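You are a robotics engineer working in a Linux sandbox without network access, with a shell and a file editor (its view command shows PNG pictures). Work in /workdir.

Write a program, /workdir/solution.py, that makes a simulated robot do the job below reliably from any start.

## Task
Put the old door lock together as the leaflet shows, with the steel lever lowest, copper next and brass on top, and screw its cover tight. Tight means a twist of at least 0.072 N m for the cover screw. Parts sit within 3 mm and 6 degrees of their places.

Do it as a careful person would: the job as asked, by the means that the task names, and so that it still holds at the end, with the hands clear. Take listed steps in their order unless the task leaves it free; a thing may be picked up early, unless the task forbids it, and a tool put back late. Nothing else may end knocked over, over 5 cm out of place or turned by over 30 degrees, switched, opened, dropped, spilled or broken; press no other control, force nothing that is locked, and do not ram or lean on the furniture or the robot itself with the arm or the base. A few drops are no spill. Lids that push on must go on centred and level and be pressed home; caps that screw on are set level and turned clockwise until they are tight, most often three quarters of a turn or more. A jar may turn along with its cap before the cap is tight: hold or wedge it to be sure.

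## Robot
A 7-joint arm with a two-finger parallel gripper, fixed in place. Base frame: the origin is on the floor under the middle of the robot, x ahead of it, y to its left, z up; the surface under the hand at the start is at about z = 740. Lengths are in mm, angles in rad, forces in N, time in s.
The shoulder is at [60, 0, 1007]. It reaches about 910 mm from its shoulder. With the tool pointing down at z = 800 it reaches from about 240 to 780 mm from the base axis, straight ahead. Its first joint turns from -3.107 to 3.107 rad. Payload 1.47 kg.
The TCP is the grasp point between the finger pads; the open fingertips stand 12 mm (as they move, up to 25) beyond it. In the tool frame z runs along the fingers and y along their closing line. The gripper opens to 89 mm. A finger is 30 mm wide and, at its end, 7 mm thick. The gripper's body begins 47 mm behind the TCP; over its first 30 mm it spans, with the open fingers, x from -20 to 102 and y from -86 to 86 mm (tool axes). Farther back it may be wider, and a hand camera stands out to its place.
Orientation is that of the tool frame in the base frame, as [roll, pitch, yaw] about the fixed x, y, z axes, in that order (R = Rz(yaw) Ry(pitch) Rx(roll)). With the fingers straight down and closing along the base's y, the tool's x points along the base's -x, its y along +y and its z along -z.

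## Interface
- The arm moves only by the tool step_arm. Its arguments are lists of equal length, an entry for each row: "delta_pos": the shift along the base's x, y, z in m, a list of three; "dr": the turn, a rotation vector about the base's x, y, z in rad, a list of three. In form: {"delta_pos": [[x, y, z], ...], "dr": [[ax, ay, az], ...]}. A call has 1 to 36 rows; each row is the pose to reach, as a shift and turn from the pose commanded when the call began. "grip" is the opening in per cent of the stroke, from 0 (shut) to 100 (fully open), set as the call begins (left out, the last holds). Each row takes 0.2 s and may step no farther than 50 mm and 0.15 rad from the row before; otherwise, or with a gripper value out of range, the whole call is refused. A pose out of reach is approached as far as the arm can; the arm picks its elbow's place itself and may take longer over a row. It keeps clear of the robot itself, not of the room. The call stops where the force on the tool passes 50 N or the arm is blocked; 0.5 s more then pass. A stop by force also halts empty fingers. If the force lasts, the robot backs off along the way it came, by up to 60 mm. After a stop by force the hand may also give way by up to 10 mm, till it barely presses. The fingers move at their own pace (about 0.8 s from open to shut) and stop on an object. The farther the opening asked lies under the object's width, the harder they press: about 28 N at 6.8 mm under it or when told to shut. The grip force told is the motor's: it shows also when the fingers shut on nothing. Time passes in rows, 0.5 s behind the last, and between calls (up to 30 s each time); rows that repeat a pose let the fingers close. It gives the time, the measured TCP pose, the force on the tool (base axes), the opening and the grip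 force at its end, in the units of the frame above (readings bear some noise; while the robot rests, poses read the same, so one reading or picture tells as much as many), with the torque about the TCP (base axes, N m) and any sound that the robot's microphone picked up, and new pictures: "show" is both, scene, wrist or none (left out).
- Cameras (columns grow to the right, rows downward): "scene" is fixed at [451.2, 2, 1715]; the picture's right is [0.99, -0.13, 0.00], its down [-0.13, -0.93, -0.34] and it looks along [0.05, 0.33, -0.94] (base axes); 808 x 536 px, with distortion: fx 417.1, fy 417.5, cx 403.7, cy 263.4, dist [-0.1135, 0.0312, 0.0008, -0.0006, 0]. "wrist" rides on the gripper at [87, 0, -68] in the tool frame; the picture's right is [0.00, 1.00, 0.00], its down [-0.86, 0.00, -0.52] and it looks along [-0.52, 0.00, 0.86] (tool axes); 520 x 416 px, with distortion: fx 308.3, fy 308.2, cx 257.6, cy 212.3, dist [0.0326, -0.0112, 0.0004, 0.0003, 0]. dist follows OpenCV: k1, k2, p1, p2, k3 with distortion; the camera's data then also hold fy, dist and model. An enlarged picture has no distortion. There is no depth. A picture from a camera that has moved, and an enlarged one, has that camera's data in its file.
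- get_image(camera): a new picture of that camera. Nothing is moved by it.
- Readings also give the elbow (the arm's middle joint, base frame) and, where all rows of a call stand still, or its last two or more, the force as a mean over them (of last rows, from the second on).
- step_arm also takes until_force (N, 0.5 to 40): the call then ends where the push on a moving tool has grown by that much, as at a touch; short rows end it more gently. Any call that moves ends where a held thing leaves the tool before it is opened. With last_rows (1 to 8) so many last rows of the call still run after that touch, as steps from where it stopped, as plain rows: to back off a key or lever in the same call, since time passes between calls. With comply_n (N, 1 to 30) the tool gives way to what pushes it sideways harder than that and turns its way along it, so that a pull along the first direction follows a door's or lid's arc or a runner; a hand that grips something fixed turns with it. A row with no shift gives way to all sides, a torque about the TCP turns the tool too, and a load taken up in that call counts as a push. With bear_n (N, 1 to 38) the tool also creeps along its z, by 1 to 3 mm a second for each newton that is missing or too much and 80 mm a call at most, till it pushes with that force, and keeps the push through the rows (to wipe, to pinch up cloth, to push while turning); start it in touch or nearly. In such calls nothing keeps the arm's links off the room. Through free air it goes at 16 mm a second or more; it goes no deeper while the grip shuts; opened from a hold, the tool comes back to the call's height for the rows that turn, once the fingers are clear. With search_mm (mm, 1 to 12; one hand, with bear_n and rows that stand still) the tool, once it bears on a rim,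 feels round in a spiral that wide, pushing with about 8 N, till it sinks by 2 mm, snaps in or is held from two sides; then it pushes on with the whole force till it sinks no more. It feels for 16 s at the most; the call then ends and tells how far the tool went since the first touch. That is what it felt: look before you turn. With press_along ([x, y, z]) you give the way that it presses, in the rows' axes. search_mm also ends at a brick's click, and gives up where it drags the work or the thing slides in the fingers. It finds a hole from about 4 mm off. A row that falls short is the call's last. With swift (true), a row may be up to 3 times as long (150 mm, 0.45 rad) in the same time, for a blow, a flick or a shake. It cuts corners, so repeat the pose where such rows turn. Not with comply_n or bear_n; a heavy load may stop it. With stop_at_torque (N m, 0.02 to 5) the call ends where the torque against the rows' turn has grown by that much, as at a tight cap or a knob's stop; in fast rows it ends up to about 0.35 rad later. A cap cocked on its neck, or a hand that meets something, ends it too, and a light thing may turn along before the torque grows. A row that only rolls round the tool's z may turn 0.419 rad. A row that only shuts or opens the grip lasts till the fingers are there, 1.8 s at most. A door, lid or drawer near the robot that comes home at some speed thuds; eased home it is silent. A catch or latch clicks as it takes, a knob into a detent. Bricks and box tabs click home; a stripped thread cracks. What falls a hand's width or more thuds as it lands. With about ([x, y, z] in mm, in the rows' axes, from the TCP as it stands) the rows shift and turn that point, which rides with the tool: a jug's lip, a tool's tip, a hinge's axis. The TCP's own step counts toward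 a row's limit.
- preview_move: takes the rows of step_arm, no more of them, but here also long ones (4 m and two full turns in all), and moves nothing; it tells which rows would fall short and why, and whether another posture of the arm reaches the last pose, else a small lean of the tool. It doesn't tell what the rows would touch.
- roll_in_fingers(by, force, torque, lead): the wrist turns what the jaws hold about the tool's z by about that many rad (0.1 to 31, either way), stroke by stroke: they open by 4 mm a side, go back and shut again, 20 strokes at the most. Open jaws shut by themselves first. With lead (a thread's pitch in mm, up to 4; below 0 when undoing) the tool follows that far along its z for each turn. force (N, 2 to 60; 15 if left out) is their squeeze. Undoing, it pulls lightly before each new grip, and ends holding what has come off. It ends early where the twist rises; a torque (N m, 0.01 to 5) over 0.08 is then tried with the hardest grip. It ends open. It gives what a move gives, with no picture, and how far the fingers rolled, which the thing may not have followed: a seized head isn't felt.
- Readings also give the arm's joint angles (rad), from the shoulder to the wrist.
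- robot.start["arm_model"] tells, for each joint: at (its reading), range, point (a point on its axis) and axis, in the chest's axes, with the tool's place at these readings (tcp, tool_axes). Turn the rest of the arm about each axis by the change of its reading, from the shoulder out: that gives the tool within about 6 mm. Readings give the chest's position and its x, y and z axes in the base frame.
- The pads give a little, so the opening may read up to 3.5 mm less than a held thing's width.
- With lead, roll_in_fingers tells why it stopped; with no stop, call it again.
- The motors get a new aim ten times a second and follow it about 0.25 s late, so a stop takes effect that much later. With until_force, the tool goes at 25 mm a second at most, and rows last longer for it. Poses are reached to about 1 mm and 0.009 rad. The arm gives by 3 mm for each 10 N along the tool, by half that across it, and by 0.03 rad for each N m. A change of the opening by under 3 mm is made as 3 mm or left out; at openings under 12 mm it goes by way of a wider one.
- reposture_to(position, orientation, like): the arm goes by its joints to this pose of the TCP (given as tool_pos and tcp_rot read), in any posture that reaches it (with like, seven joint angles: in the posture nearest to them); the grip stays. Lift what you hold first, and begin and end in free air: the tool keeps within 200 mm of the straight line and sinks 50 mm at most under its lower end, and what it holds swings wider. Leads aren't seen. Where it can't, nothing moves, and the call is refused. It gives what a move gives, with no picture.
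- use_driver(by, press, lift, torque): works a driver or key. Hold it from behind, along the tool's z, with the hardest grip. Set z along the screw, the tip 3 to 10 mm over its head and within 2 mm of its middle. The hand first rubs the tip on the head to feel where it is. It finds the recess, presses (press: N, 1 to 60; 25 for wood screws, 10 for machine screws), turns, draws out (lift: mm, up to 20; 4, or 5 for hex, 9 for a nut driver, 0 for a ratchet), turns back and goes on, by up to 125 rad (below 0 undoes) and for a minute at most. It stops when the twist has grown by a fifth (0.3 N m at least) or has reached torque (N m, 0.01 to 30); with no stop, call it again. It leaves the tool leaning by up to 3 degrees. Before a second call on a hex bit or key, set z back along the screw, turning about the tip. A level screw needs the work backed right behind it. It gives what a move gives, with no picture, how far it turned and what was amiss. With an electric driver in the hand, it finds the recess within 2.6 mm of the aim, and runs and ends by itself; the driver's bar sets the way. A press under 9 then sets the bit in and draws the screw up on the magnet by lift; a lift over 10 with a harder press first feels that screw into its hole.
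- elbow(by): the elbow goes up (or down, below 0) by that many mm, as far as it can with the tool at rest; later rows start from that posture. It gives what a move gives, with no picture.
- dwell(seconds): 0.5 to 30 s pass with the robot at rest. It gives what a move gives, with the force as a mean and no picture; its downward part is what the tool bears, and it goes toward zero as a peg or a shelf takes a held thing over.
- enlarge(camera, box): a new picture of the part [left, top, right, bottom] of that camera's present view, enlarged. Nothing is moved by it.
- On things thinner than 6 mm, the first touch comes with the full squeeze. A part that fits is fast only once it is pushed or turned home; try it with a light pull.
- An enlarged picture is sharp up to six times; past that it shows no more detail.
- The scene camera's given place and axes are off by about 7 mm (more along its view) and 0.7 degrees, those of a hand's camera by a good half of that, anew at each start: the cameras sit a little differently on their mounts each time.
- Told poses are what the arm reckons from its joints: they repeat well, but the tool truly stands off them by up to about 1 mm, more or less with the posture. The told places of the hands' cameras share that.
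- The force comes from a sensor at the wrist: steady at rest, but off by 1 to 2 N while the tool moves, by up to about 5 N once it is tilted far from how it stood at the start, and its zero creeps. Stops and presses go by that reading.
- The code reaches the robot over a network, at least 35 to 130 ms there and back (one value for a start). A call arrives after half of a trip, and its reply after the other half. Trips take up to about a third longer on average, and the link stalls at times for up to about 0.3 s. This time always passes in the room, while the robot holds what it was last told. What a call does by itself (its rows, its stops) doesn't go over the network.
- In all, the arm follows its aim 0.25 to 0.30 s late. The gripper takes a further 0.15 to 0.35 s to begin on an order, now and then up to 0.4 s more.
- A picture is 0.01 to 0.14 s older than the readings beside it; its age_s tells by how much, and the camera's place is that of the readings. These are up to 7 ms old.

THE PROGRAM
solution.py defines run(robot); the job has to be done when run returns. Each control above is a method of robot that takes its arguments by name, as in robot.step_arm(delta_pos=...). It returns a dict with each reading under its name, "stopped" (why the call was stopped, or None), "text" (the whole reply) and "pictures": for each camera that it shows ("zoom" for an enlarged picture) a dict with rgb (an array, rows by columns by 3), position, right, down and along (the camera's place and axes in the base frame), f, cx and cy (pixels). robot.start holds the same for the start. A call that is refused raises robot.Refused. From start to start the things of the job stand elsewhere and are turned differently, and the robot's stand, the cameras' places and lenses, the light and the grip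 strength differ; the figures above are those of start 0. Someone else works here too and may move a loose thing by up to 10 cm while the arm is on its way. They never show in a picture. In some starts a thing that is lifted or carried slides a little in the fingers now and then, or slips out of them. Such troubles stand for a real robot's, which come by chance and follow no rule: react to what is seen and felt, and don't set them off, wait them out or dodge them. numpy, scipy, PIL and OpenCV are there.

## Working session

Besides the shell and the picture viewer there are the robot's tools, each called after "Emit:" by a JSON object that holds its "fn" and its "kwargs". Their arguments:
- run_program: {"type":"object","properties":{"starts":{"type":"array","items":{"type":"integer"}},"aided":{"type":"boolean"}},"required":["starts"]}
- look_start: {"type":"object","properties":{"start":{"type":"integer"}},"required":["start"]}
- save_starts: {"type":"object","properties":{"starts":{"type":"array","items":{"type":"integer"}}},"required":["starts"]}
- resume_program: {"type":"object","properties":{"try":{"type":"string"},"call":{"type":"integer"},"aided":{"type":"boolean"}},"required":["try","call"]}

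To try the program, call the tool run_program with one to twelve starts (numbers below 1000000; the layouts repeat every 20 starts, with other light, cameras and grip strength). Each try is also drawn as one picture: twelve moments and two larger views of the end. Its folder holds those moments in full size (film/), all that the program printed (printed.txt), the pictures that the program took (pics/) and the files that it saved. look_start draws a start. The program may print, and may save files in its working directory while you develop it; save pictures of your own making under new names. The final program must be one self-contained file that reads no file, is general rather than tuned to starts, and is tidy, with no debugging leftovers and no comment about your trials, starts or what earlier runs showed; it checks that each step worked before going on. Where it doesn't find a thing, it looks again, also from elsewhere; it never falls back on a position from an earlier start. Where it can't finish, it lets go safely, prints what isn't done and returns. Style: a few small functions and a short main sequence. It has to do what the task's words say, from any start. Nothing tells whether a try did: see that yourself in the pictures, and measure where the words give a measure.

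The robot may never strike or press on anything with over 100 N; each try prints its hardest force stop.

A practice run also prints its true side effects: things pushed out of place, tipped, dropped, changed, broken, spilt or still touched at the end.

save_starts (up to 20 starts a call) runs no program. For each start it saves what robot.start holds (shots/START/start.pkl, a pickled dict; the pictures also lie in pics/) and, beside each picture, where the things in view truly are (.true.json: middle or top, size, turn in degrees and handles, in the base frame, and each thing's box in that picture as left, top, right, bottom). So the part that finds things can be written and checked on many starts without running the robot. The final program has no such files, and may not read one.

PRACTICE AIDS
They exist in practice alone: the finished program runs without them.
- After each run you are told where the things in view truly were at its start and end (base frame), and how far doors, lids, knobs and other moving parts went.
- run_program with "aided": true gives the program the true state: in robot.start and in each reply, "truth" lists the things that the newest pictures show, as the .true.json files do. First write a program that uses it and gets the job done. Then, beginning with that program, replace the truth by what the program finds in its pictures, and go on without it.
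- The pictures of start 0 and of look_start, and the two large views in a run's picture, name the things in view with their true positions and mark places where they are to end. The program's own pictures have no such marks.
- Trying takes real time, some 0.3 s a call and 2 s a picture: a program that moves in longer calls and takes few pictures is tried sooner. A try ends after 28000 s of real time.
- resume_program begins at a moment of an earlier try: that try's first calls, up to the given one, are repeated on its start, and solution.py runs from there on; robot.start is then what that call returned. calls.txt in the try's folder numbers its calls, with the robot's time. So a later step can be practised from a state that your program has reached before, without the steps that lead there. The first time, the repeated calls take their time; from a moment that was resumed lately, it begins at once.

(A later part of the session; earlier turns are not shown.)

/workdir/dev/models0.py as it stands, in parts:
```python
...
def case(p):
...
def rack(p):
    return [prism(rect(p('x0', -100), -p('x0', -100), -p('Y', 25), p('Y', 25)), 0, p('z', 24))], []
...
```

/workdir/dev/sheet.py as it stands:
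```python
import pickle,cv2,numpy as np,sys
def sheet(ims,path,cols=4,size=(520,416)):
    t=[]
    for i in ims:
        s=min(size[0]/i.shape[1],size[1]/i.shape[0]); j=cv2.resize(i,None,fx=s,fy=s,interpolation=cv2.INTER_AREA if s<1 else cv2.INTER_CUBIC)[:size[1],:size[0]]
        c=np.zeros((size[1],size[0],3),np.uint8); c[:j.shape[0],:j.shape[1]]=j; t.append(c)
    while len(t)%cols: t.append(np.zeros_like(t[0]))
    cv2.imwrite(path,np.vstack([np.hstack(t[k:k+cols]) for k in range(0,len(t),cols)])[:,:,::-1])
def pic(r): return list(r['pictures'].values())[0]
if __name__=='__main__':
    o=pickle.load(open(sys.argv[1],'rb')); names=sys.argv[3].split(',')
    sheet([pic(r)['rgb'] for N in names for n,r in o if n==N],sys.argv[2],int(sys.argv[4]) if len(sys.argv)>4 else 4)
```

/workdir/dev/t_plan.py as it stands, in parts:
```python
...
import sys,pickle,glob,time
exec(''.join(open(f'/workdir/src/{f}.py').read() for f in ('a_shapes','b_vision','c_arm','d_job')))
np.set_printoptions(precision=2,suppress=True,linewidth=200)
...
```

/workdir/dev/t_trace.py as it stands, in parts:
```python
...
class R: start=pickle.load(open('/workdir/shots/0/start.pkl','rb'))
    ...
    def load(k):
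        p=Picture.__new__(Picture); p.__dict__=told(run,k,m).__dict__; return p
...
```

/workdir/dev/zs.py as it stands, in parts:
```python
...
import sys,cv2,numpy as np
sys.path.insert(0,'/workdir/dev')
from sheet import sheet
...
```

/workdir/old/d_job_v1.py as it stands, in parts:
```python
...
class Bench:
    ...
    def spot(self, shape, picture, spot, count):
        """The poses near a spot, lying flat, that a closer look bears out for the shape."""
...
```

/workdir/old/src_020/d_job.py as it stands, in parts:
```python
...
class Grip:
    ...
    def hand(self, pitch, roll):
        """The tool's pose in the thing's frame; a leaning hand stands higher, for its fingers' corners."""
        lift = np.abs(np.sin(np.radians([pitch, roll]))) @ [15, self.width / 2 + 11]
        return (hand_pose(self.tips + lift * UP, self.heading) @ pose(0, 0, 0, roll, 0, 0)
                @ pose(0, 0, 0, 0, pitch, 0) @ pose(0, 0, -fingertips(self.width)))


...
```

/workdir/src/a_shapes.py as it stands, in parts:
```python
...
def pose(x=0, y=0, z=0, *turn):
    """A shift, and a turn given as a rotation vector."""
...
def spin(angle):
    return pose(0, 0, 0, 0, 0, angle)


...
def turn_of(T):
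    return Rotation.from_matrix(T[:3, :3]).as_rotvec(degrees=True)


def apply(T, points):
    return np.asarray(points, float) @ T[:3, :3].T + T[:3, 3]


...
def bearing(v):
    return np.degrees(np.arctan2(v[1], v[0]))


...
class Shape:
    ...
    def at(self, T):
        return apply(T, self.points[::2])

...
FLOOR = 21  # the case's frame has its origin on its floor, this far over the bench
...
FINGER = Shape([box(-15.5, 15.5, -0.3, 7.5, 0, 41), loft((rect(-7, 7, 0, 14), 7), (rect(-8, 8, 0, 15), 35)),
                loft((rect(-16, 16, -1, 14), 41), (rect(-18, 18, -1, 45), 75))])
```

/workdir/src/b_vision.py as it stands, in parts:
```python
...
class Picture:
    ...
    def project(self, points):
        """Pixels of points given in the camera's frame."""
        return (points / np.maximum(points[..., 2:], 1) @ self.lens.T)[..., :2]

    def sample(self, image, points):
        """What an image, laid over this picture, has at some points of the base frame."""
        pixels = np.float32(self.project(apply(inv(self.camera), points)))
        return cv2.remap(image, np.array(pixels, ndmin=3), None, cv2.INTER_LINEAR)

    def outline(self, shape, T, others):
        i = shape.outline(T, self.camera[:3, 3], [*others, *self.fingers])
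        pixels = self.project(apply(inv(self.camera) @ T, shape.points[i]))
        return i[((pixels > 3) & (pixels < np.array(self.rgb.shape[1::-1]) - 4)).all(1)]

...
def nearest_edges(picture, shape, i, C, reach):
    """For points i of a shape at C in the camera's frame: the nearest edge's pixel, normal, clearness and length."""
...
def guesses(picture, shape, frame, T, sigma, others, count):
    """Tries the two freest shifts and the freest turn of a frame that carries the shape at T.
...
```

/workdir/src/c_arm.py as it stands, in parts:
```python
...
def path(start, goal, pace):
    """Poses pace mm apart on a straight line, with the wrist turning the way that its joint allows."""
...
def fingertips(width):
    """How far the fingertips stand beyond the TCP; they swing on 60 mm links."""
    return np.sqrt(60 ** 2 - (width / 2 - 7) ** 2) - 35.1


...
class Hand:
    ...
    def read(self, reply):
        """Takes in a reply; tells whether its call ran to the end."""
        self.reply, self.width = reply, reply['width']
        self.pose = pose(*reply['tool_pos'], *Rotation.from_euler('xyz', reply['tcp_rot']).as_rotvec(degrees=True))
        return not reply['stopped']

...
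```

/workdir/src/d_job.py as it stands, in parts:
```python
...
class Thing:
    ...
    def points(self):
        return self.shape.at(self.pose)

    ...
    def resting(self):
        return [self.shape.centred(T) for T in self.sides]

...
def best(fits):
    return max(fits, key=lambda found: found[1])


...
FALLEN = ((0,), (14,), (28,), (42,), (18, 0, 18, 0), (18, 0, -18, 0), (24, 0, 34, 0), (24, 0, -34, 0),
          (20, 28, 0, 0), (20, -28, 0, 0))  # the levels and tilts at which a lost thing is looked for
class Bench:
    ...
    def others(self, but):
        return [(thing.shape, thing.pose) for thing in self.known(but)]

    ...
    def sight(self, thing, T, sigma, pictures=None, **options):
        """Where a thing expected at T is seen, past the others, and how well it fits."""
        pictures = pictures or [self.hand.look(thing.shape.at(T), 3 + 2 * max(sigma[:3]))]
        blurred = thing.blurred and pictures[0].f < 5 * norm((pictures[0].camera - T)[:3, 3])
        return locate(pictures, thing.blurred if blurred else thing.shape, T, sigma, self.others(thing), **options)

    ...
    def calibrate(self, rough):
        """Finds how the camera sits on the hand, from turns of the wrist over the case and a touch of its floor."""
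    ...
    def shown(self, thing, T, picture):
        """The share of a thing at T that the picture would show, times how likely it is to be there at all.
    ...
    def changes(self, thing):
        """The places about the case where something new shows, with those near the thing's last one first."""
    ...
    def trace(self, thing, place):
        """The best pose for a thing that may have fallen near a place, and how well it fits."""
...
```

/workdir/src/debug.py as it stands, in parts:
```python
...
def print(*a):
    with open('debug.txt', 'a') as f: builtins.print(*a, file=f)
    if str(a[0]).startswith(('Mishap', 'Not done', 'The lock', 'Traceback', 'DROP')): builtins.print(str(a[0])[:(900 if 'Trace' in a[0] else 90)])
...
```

View /workdir/pics/a.png

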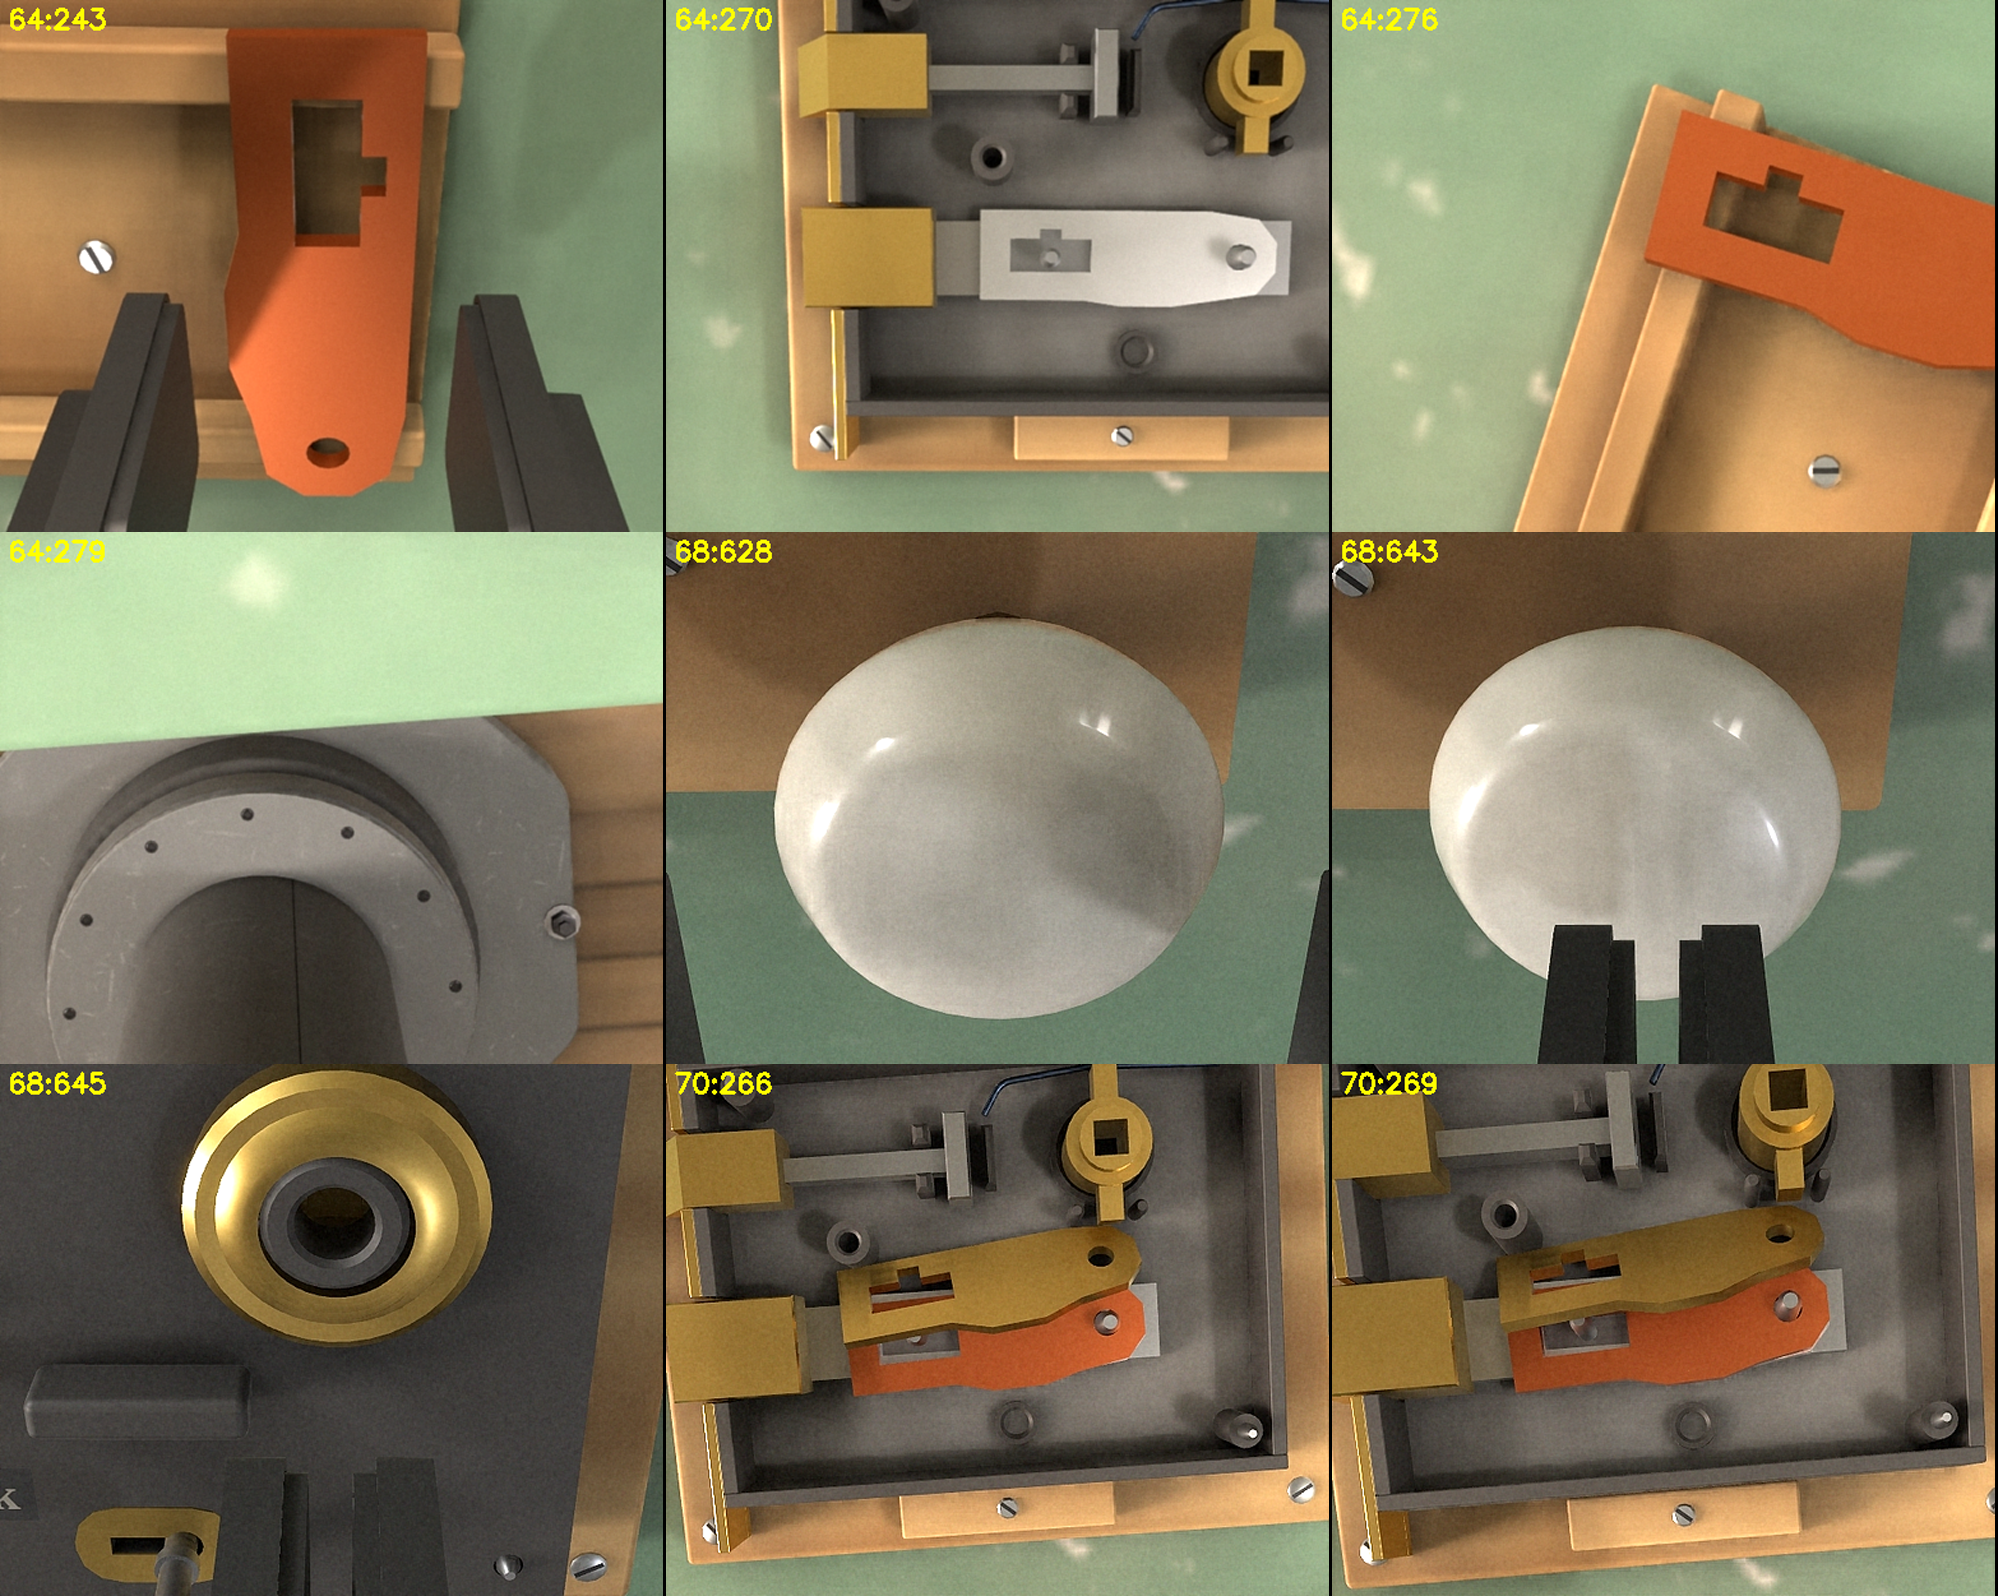

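```bash
cd /workdir; cat > dev/replay.py <<'E'
"""Bench state rebuilt from the saved pictures of a run"""
import sys,json,glob,pickle
sys.path.insert(0,'/workdir/dev')
exec(''.join(open(f'/workdir/src/{f}.py').read() for f in ('a_shapes','b_vision','c_arm','d_job')))
from sheet import sheet
np.set_printoptions(precision=2,suppress=True,linewidth=200)
def data(run,n,cam='zoom'):
    d=json.load(open(f'/workdir/runs/{run}/pics/{n:03d}_{cam}.json')); d['rgb']=cv2.imread(f'/workdir/runs/{run}/pics/{n:03d}_{cam}.png')[...,::-1].copy(); return d
def draw(pic,shape,T,oth=(),label=''):
    gain=min(3,230/np.percentile(pic.rgb,99))
    im=cv2.resize(np.clip(pic.rgb*gain,0,255).astype(np.uint8),None,fx=2,fy=2,interpolation=cv2.INTER_CUBIC)
    i=pic.outline(shape,T,oth); C=inv(pic.camera)@T
    if len(i):
        w=nearest_edges(pic,shape,i,C,.25)[2]
        for u,k in zip(pic.project(apply(C,shape.points[i])),w): cv2.circle(im,(int(round((u[0]*2+.5)*4)),int(round((u[1]*2+.5)*4))),7,(0,255,0) if k>.3 else (255,0,255),-1,cv2.LINE_AA,2)
    cv2.putText(im,label,(8,34),0,1.1,(255,255,0),2)
    return im
class FakeRobot:
    Refused=KeyError
def make(run,start,cal,rough,table):
    r=FakeRobot(); r.start=pickle.load(open(sorted(glob.glob(f'/workdir/shots/{start%20}/start.pkl'))[0],'rb'))
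    r.start['pictures']['wrist']=data(run,0,'wrist')
    b=Bench(r); hand=b.hand; hand.queue=[]; hand.wd=89
    def pic(n,width=None):
        d=data(run,n); p=Picture(d,np.eye(4)); hand.pose=p.camera@inv(hand.told_camera); w=width or hand.wd
        finger=pose(0,w/2,fingertips(w),0,180,0)
        return Picture(d,hand.mount,[(FINGER,hand.pose@spin(s)@finger) for s in (0,180)])
    b.pic=pic
    hand.look=lambda *a,**k: pic(hand.queue.pop(0))
    b.travel=lambda T:None; hand.grip=lambda w:None; hand.wound=lambda:False; hand.go=lambda *a,**k:None; hand.rise=lambda h:True
    def lower(floor,beyond): return table+FLOOR-(floor[2,3]-fingertips(14))
    hand.lower=lower; hand.queue=list(cal)
    p=pic(cal[0]); rough,f=best(b.sight(b.case,rough@spin(t),[15,15,3,.3,.3,6],[p]) for t in (0,180))
    b.calibrate(rough); print('case',b.case.pose[:3,3],bearing(b.case.pose[:3,0]),f,hand.mount[:3,3],turn_of(hand.mount))
    b.by={t.name:t for t in b.things}
    return b
def seat(b,*names):
    for n in names:
        t=b.by[n]; t.pose=t.base.pose@pose(*t.seat)
E
ls shots | tr '\n' ' '; grep -n "start 1[0]\b\|start 8\b\|start 4\b" truths.txt | head; head -c 1500 truths.txt; python3 - <<'E'
import json,glob
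for s in (4,8,10):
    for f in glob.glob(f'/workdir/shots/{s}/pics/*scene.true.json'):
        d=json.load(open(f)); print(s)
        for t in (d if isinstance(d,list) else d.get('things',d)): print('  ',t['name'],t['centre'],t['yaw'],t.get('foot_top_z'))
E
python3 - <<'E'
import json,glob,numpy as np
for s in (68,):
    print(' '.join(f"{int(f.split('/')[-1][:3])}:f{json.load(open(f))['f']:.0f},z{json.load(open(f))['position'][2]:.0f}" for f in sorted(glob.glob(f'/workdir/runs/030_start{s}/pics/*_zoom.json'))[:40]))
E
```

```text
0 1 10 11 12 13 14 15 16 17 18 19 2 3 4 5 6 7 8 9 == 0 [244.9, 362.7, 1100.1] [-3.142, 0.0, 3.142] [1.1, -0.236, 0.0, 1.906, 0.0, 1.471, -2.042] [-0.1, 0.0, 1006.8] [ 451.2    2.  1715. ] [ 0.0451  0.3322 -0.9421]
    latch bolt [450.0, 659.0, 747.0] [84.0, 22.0, 14.0] -43.0 [740.0, 755.0] 
    dead bolt [300.0, 596.0, 748.0] [131.0, 26.0, 15.0] -42.0 [740.0, 755.0] 
    spindle hub [585.0, 406.0, 750.0] [22.0, 39.0, 19.0] -23.0 [740.0, 759.0] 
    steel lever [219.0, 481.0, 755.0] [79.0, 26.0, 3.0] -45.0 [754.0, 757.0] 
    copper lever [258.0, 520.0, 755.0] [79.0, 27.0, 3.0] -45.0 [754.0, 757.0] 
    brass lever [179.0, 441.0, 755.0] [79.0, 28.0, 3.0] -45.0 [754.0, 757.0] 
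    lock cover [526.0, 131.0, 748.0] [150.0, 116.0, 16.0] -48.0 [740.0, 756.0] 
    knob rose [656.0, 323.0, 744.0] [46.0, 46.0, 9.0] -17.0 [740.0, 749.0] 
    door knob [668.0, 194.0, 781.0] [50.0, 50.0, 74.0] -45.0 [744.0, 818.0] 
    door key [612.0, 251.0, 777.0] [28.0, 6.0, 67.0] -45.0 [744.0, 811.0] 
    cover screw [566.0, 297.0, 766.0] [9.0, 9.0, 20.0] -45.0 [756.0, 776.0] 
    cross screwdriver [319.0, 300.0, 755.0] [204.0, 34.0, 31.0] 136.0 [740.0, 771.0] [[360.0, 261.0, 755.0]]
== 1 [297.4, 424.6, 1035.8] [-3.141, -0.001, 3.141] [0.998, 0.024, 0.063, 1.815, -0.002, 1.302, -2.079] [0.1, 0.0, 1007.1] [ 320.7 -249.5 1567.9] [ 0.1196  0.6077 -0.7851]
    latch bolt [347.0, 672.0, 747.0] [84.0, 22.0, 14.0] -23.0 [740.0, 755.0] 
    dead bolt [318.0, 572.0, 748.0] [131.0, 26.0, 15.0] -33.0 [740.0, 755.0] 
    spindle hub [612.0, 363.0, 750.0] [22.0,4
   latch bolt [693.0, 211.0, 747.0] -93.0 [740.0, 755.0]
   dead bolt [636.0, 192.0, 748.0] -82.0 [740.0, 755.0]
   spindle hub [698.0, -226.0, 750.0] -57.0 [740.0, 759.0]
   steel lever [495.0, 185.0, 755.0] -90.0 [754.0, 757.0]
   copper lever [557.0, 185.0, 755.0] -89.0 [754.0, 757.0]
   brass lever [438.0, 185.0, 755.0] -90.0 [754.0, 757.0]
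   lock cover [471.0, -289.0, 748.0] -78.0 [740.0, 756.0]
   knob rose [789.0, -243.0, 744.0] -80.0 [740.0, 749.0]
   door knob [610.0, -335.0, 781.0] -90.0 [744.0, 818.0]
   door key [610.0, -255.0, 777.0] -90.0 [744.0, 811.0]
   cover screw [610.0, -190.0, 766.0] -90.0 [756.0, 776.0]
   cross screwdriver [433.0, -53.0, 755.0] 91.0 [740.0, 771.0]
   acorn finial [455.0, 425.0, 778.0] -90.0 [760.0, 796.0]
   end post [585.0, 425.0, 820.0] -90.0 [747.0, 894.0]
   acorn finial [515.0, 425.0, 778.0] -90.0 [760.0, 796.0]
   leaflet [836.0, 39.0, 873.0] -90.0 [740.0, 1005.0]
8
   latch bolt [363.0, 683.0, 747.0] -13.0 [740.0, 755.0]
   dead bolt [284.0, 578.0, 748.0] -48.0 [740.0, 755.0]
   spindle hub [557.0, 452.0, 750.0] -31.0 [740.0, 759.0]
   steel lever [229.0, 476.0, 755.0] -48.0 [754.0, 757.0]
   copper lever [258.0, 520.0, 755.0] -45.0 [754.0, 757.0]
   brass lever [179.0, 441.0, 755.0] -45.0 [754.0, 757.0]
   lock cover [528.0, 150.0, 748.0] -52.0 [740.0, 756.0]
   knob rose [700.0, 274.0, 744.0] -32.0 [740.0, 749.0]
   door knob [668.0, 194.0, 781.0] -45.0 [744.0, 818.0]
   door key [612.0, 251.0, 777.0] -45.0 [744.0, 811.0]
   cover screw [566.0, 297.0, 766.0] -45.0 [756.0, 776.0]
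   cross screwdriver [304.0, 317.0, 755.0] 118.0 [740.0, 771.0]
10
   latch bolt [394.0, 559.0, 747.0] -37.0 [740.0, 755.0]
   dead bolt [269.0, 612.0, 748.0] -50.0 [740.0, 755.0]
   spindle hub [636.0, 335.0, 750.0] -23.0 [740.0, 759.0]
   steel lever [219.0, 481.0, 755.0] -45.0 [754.0, 757.0]
   copper lever [258.0, 520.0, 755.0] -45.0 [754.0, 757.0]
   brass lever [175.0, 451.0, 755.0] -48.0 [754.0, 757.0]
   lock cover [548.0, 143.0, 748.0] -60.0 [740.0, 756.0]
   knob rose [680.0, 291.0, 744.0] -22.0 [740.0, 749.0]
   door knob [668.0, 194.0, 781.0] -45.0 [744.0, 818.0]
   door key [612.0, 251.0, 777.0] -45.0 [744.0, 811.0]
   cover screw [566.0, 297.0, 766.0] -45.0 [756.0, 776.0]
   cross screwdriver [350.0, 266.0, 755.0] 123.0 [740.0, 771.0]
3:f313,z1181 6:f313,z1180 9:f313,z1181 10:f734,z1181 13:f463,z985 15:f326,z917 18:f341,z917 22:f332,z916 35:f313,z1159 38:f313,z1039 40:f313,z1040 43:f313,z1040 45:f313,z1040 48:f313,z1039 50:f313,z1040 53:f313,z1040 54:f926,z1040 56:f1283,z1040 57:f1365,z1040 58:f1365,z1040 60:f1352,z1040 61:f1424,z1040 64:f313,z1039 65:f555,z1039 66:f870,z1039 67:f1284,z1039 69:f1317,z1039 70:f1288,z1039 73:f313,z1040 74:f631,z1040 75:f634,z1040 78:f313,z1039 79:f623,z1040 82:f313,z1040 83:f622,z1040 84:f1552,z1040 87:f313,z1039 88:f630,z1039 89:f1607,z1039 90:f1607,z1039
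```

```bash
cd /workdir/dev; cat > r70.py <<'E'
exec(open('/workdir/dev/replay.py').read())
run='030_start70'
b=make(run,70,[8,10,13,17],pose(428,378,761,0,0,-45),740)
seat(b,'hub','dead bolt','latch bolt','steel lever','copper lever')
t=b.by['brass lever']; t.last_seen=(10,-10)
b.earlier=[b.pic(n) for n in (33,35,38,40,43,45)]
_m=Bench.match
def match(self,thing,tries,sigma,pictures):
    T,f=_m(self,thing,tries,sigma,pictures)
    raw=self.sight(thing,T,[.5]*6,pictures,wary=True)[1]; raw2=self.sight(thing,T,[.5]*6,pictures)[1]
    print('match',len(tries),round(f,2),'raw',round(raw,2),round(raw2,2),'shown',[round(self.shown(thing,T,p),2) for p in pictures],apply(inv(self.case.pose)@T,thing.shape.middle),(inv(self.case.pose)@T)[:3,2])
    for p in pictures[-1:]: ims.append(draw(p,thing.shape,T,self.others(thing),f'{f:.2f}'))
    return T,f
Bench.match=match; ims=[]
b.hand.queue=[253,255,257,260,262,264,266,269,271]
pl=b.changes(t); print(pl)
T,f=b.trace(t,pl[0]); print(f)
sheet(ims,'/workdir/pics/a.png',3,(666,532))
E
python3 r70.py
```

```text
case [428.73 377.98 761.03] -44.993459736188264 0.4359856758749351 [1.49 1.04 5.69] [ 0.87  0.05 -0.01]
[[   8  -10]
 [-188  -14]
 [-248  -82]]
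match 2 0.0 raw 0.48 0.48 shown [np.float32(0.37)] [  0.14 -19.12   8.31] [ 0.01 -0.02  1.  ]
0
```

View /workdir/pics/a.png

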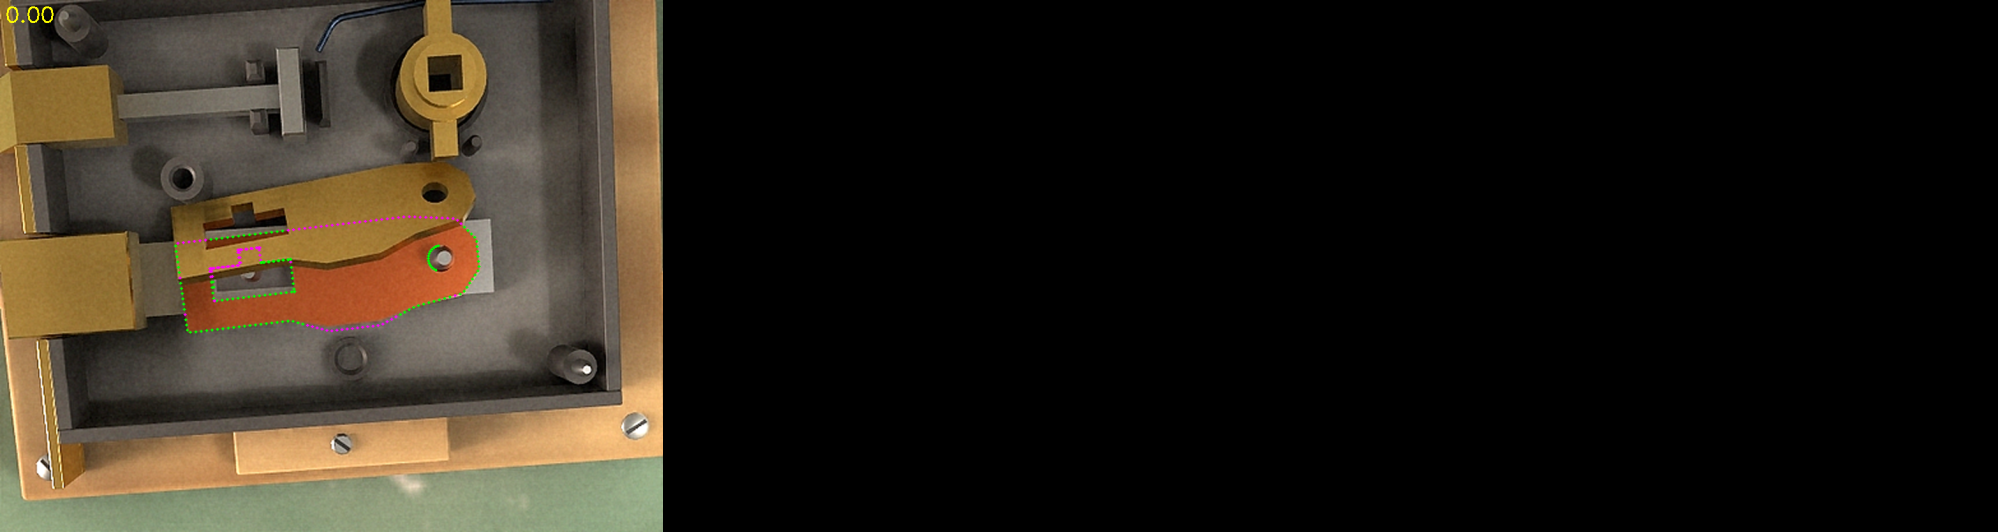

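```bash
cd /workdir/dev; cat > r70b.py <<'E'
exec(open('/workdir/dev/replay.py').read())
run='030_start70'
b=make(run,70,[8,10,13,17],pose(428,378,761,0,0,-45),740)
seat(b,'hub','dead bolt','latch bolt','steel lever','copper lever')
t=b.by['brass lever']; t.last_seen=(10,-10)
b.earlier=[b.pic(n) for n in (33,35,38,40,43,45)]
b.hand.queue=[253,255,257,260,262,264]
pl=b.changes(t); print(pl)
p=b.pic(266); spot=b.case.pose@pose(*pl[0],-FLOOR); doubt=8+t.shape.radius/4
ims=[]
for lv in FALLEN:
    way=pose(0,0,*lv)@t.resting()[0]
    for sc,x in guesses(p,t.shape,spot,spot@way,np.r_[doubt,doubt,.1,.1,.1,1e3],(),4)[0]:
        T=spot@pose(*x)@way
        if sc>.16:
            vis=len(p.outline(t.shape,T,b.others(t)))/len(t.shape.outline(T,p.camera[:3,3]))
            print(lv,round(sc,2),x[[0,1,5]],'shown',round(b.shown(t,T,p),2),'vis',round(vis,2),'news',[round(float(v.sample(n,t.shape.at(T)).mean()),2) for v,n in b.news])
T0=b.case.pose@pose(-3,-5,12,-25,0,0)@spin(5)@t.resting()[0]
ps=[b.pic(269),b.pic(271),p]
T,f=b.sight(t,T0,[6,6,4,10,4,5],ps[:2]); T,f=b.sight(t,T,[2,2,4,10,4,2],ps[:2]); print(f,apply(inv(b.case.pose)@T,t.shape.middle),(inv(b.case.pose)@T)[:3,2],[b.shown(t,T,q) for q in ps],[round(float(v.sample(n,t.shape.at(T)).mean()),2) for v,n in b.news])
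ims=[draw(q,t.shape,T,b.others(t)) for q in ps]
for v,n in b.news:
    if v.sample(n,t.shape.at(T)).mean()>0:
        u=v.project(apply(inv(v.camera),[apply(T,t.shape.middle)]))[0].astype(int)
        im=np.uint8(np.clip(v.rgb*.7+n[...,None]*[0,0,160],0,255))[max(u[1]-80,0):u[1]+80,max(u[0]-100,0):u[0]+100]
        if im.size: ims.append(im)
sheet(ims,'/workdir/pics/a.png',3,(666,532))
E
python3 r70b.py
```

```text
case [428.73 377.98 761.03] -44.993459736188264 0.4359856758749351 [1.49 1.04 5.69] [ 0.87  0.05 -0.01]
[[   8  -10]
 [-188  -14]
 [-248  -82]]
(0,) 0.2 [-4.73  7.89  8.18] shown 0.0 vis 0.0 news [0.0, 0.12, 0.2, 0.0, 0.0, 0.23]
(0,) 0.19 [-3.16 -9.47  4.09] shown 0.0 vis 0.0 news [0.03, 0.11, 0.08, 0.0, 0.0, 0.27]
(0,) 0.19 [-12.62   6.31   4.09] shown 0.0 vis 0.0 news [0.0, 0.24, 0.14, 0.0, 0.0, 0.24]
(0,) 0.17 [-11.04 -11.04   0.  ] shown 0.0 vis 0.0 news [0.02, 0.11, 0.07, 0.0, 0.0, 0.27]
(14,) 0.2 [-6.31 -9.47  4.09] shown 0.0 vis 0.0 news [0.01, 0.16, 0.17, 0.0, 0.0, 0.22]
(14,) 0.17 [-6.31  7.89  4.09] shown 0.0 vis 0.0 news [0.0, 0.15, 0.19, 0.0, 0.0, 0.4]
(28,) 0.23 [-7.89 -9.47  4.09] shown 0.38 vis 0.78 news [0.0, 0.17, 0.12, 0.0, 0.0, 0.22]
(28,) 0.16 [-7.89  3.16 12.27] shown 0.74 vis 0.86 news [0.01, 0.18, 0.12, 0.0, 0.0, 0.67]
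(18, 0, 18, 0) 0.19 [-9.47 -9.47  4.09] shown 0.23 vis 0.42 news [0.0, 0.28, 0.16, 0.0, 0.0, 0.25]
(18, 0, 18, 0) 0.18 [-3.16 -9.47  0.  ] shown 0.16 vis 0.31 news [0.0, 0.19, 0.18, 0.0, 0.0, 0.24]
(18, 0, -18, 0) 0.23 [-4.73 -9.47  4.09] shown 0.14 vis 0.31 news [0.02, 0.11, 0.14, 0.0, 0.0, 0.19]
(18, 0, -18, 0) 0.2 [-6.31  7.89  4.09] shown 0.26 vis 0.33 news [0.01, 0.14, 0.17, 0.0, 0.0, 0.56]
(24, 0, -34, 0) 0.19 [-3.16 -9.47  4.09] shown 0.25 vis 0.53 news [0.02, 0.11, 0.16, 0.0, 0.0, 0.21]
(20, 28, 0, 0) 0.22 [-7.89  7.89  4.09] shown 0.47 vis 0.58 news [0.0, 0.19, 0.15, 0.0, 0.0, 0.61]
(20, -28, 0, 0) 0.26 [-9.47  6.31  8.18] shown 0.2 vis 0.34 news [0.0, 0.17, 0.17, 0.0, 0.0, 0.34]
(20, -28, 0, 0) 0.18 [ -7.89 -11.04   0.  ] shown 0.16 vis 0.35 news [0.01, 0.18, 0.13, 0.0, 0.0, 0.1]
0.7367262928143847 [-0.22 -4.71 11.57] [-0.04  0.57  0.82] [np.float32(0.81222695), np.float32(0.7896173), np.float32(0.80554426)] [0.0, 0.25, 0.2, 0.0, 0.0, 0.62]
```

View /workdir/pics/a.png

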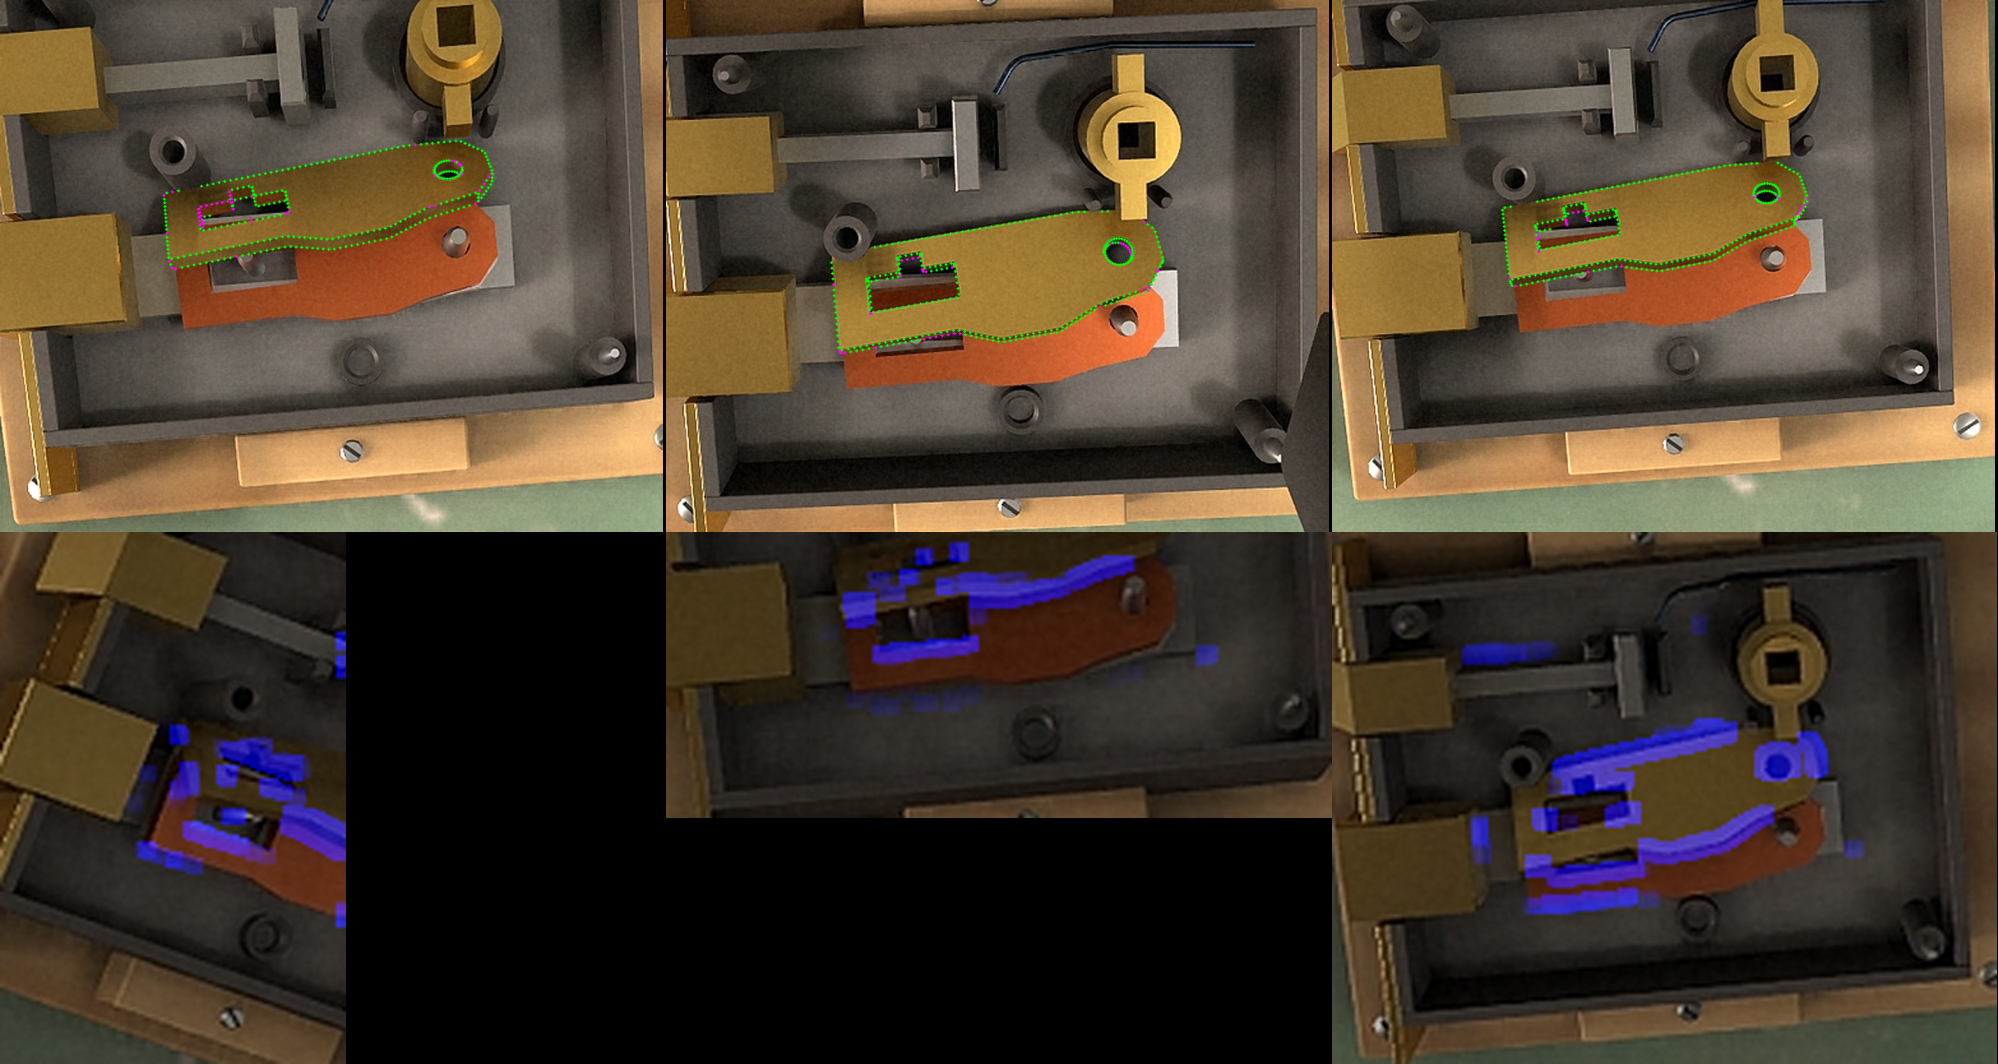

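```bash
cd /workdir/dev; cat > r68.py <<'E'
exec(open('/workdir/dev/replay.py').read())
run='030_start68'
b=make(run,68,[13,15,18,22],pose(428,378,761,0,0,-45),740)
seat(b,'hub','dead bolt','latch bolt','steel lever','copper lever','brass lever','cover','screw','rose','key')
t=b.by['knob']; b.rack.pose=pose(668,194,740,0,0,-45)@pose(-65,0,0)
place=b.rack.pose@pose(*t.in_rack)
ims=[]
for n,w in (626,60),(628,60),(643,5),(682,89),(719,89):
    p=b.pic(n,w)
    for sigma in [1,1,3,1,1,3],[3,3,.5,0,.2,3],[3,3,3,5,5,3]:
        T,f=b.sight(t,place,sigma,[p]); print(n,sigma,round(f,2),(inv(place)@T)[:3,3],turn_of(inv(place)@T))
        if sigma[0]==1: ims.append(draw(p,t.shape,T,b.others(t),f'{n} {f:.2f}'))
sheet(ims,'/workdir/pics/a.png',3,(666,532))
E
python3 r68.py
```

```text
case [426.74 378.28 761.03] -44.77858084006342 0.35233697086906074 [0.5  0.44 7.75] [ 0.22 -0.13 -0.1 ]
626 [1, 1, 3, 1, 1, 3] 0.76 [-0.33  0.14  1.49] [ 0.28 -0.1  -0.37]
626 [3, 3, 0.5, 0, 0.2, 3] 0.67 [-0.44 -0.6   0.68] [-0.  -0.  -0.3]
626 [3, 3, 3, 5, 5, 3] 0.78 [-0.44  1.92  1.92] [ 1.73 -0.01  0.03]
628 [1, 1, 3, 1, 1, 3] 0.73 [-0.57  0.37  1.34] [ 0.39  0.03 -0.09]
628 [3, 3, 0.5, 0, 0.2, 3] 0.64 [-0.56 -0.44  0.74] [-0.    0.01 -0.12]
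628 [3, 3, 3, 5, 5, 3] 0.73 [-1.13  0.78  1.45] [0.72 0.56 0.02]
643 [1, 1, 3, 1, 1, 3] 0.12 [-0.38  0.11 -1.46] [-0.07 -0.19  0.17]
643 [3, 3, 0.5, 0, 0.2, 3] 0.58 [-4.44 -0.84  0.2 ] [-0.   -0.01  0.01]
643 [3, 3, 3, 5, 5, 3] 0.1 [-0.71 -1.6   2.91] [ 4.28  0.93 -0.02]
682 [1, 1, 3, 1, 1, 3] 0.12 [-0.4   0.08 -1.34] [-0.07 -0.19  0.18]
682 [3, 3, 0.5, 0, 0.2, 3] 0.67 [-4.42 -0.93  0.31] [-0.   -0.01  0.09]
682 [3, 3, 3, 5, 5, 3] 0.19 [-0.43  2.27 -0.67] [ 3.19 -1.33 -0.08]
719 [1, 1, 3, 1, 1, 3] 0.13 [-0.48  0.11 -1.17] [-0.03 -0.2  -0.2 ]
719 [3, 3, 0.5, 0, 0.2, 3] 0.67 [-4.63 -1.    0.32] [-0.   -0.01  0.1 ]
719 [3, 3, 3, 5, 5, 3] 0.15 [-0.01 -0.67 -0.09] [-1.47 -0.91  0.23]
```

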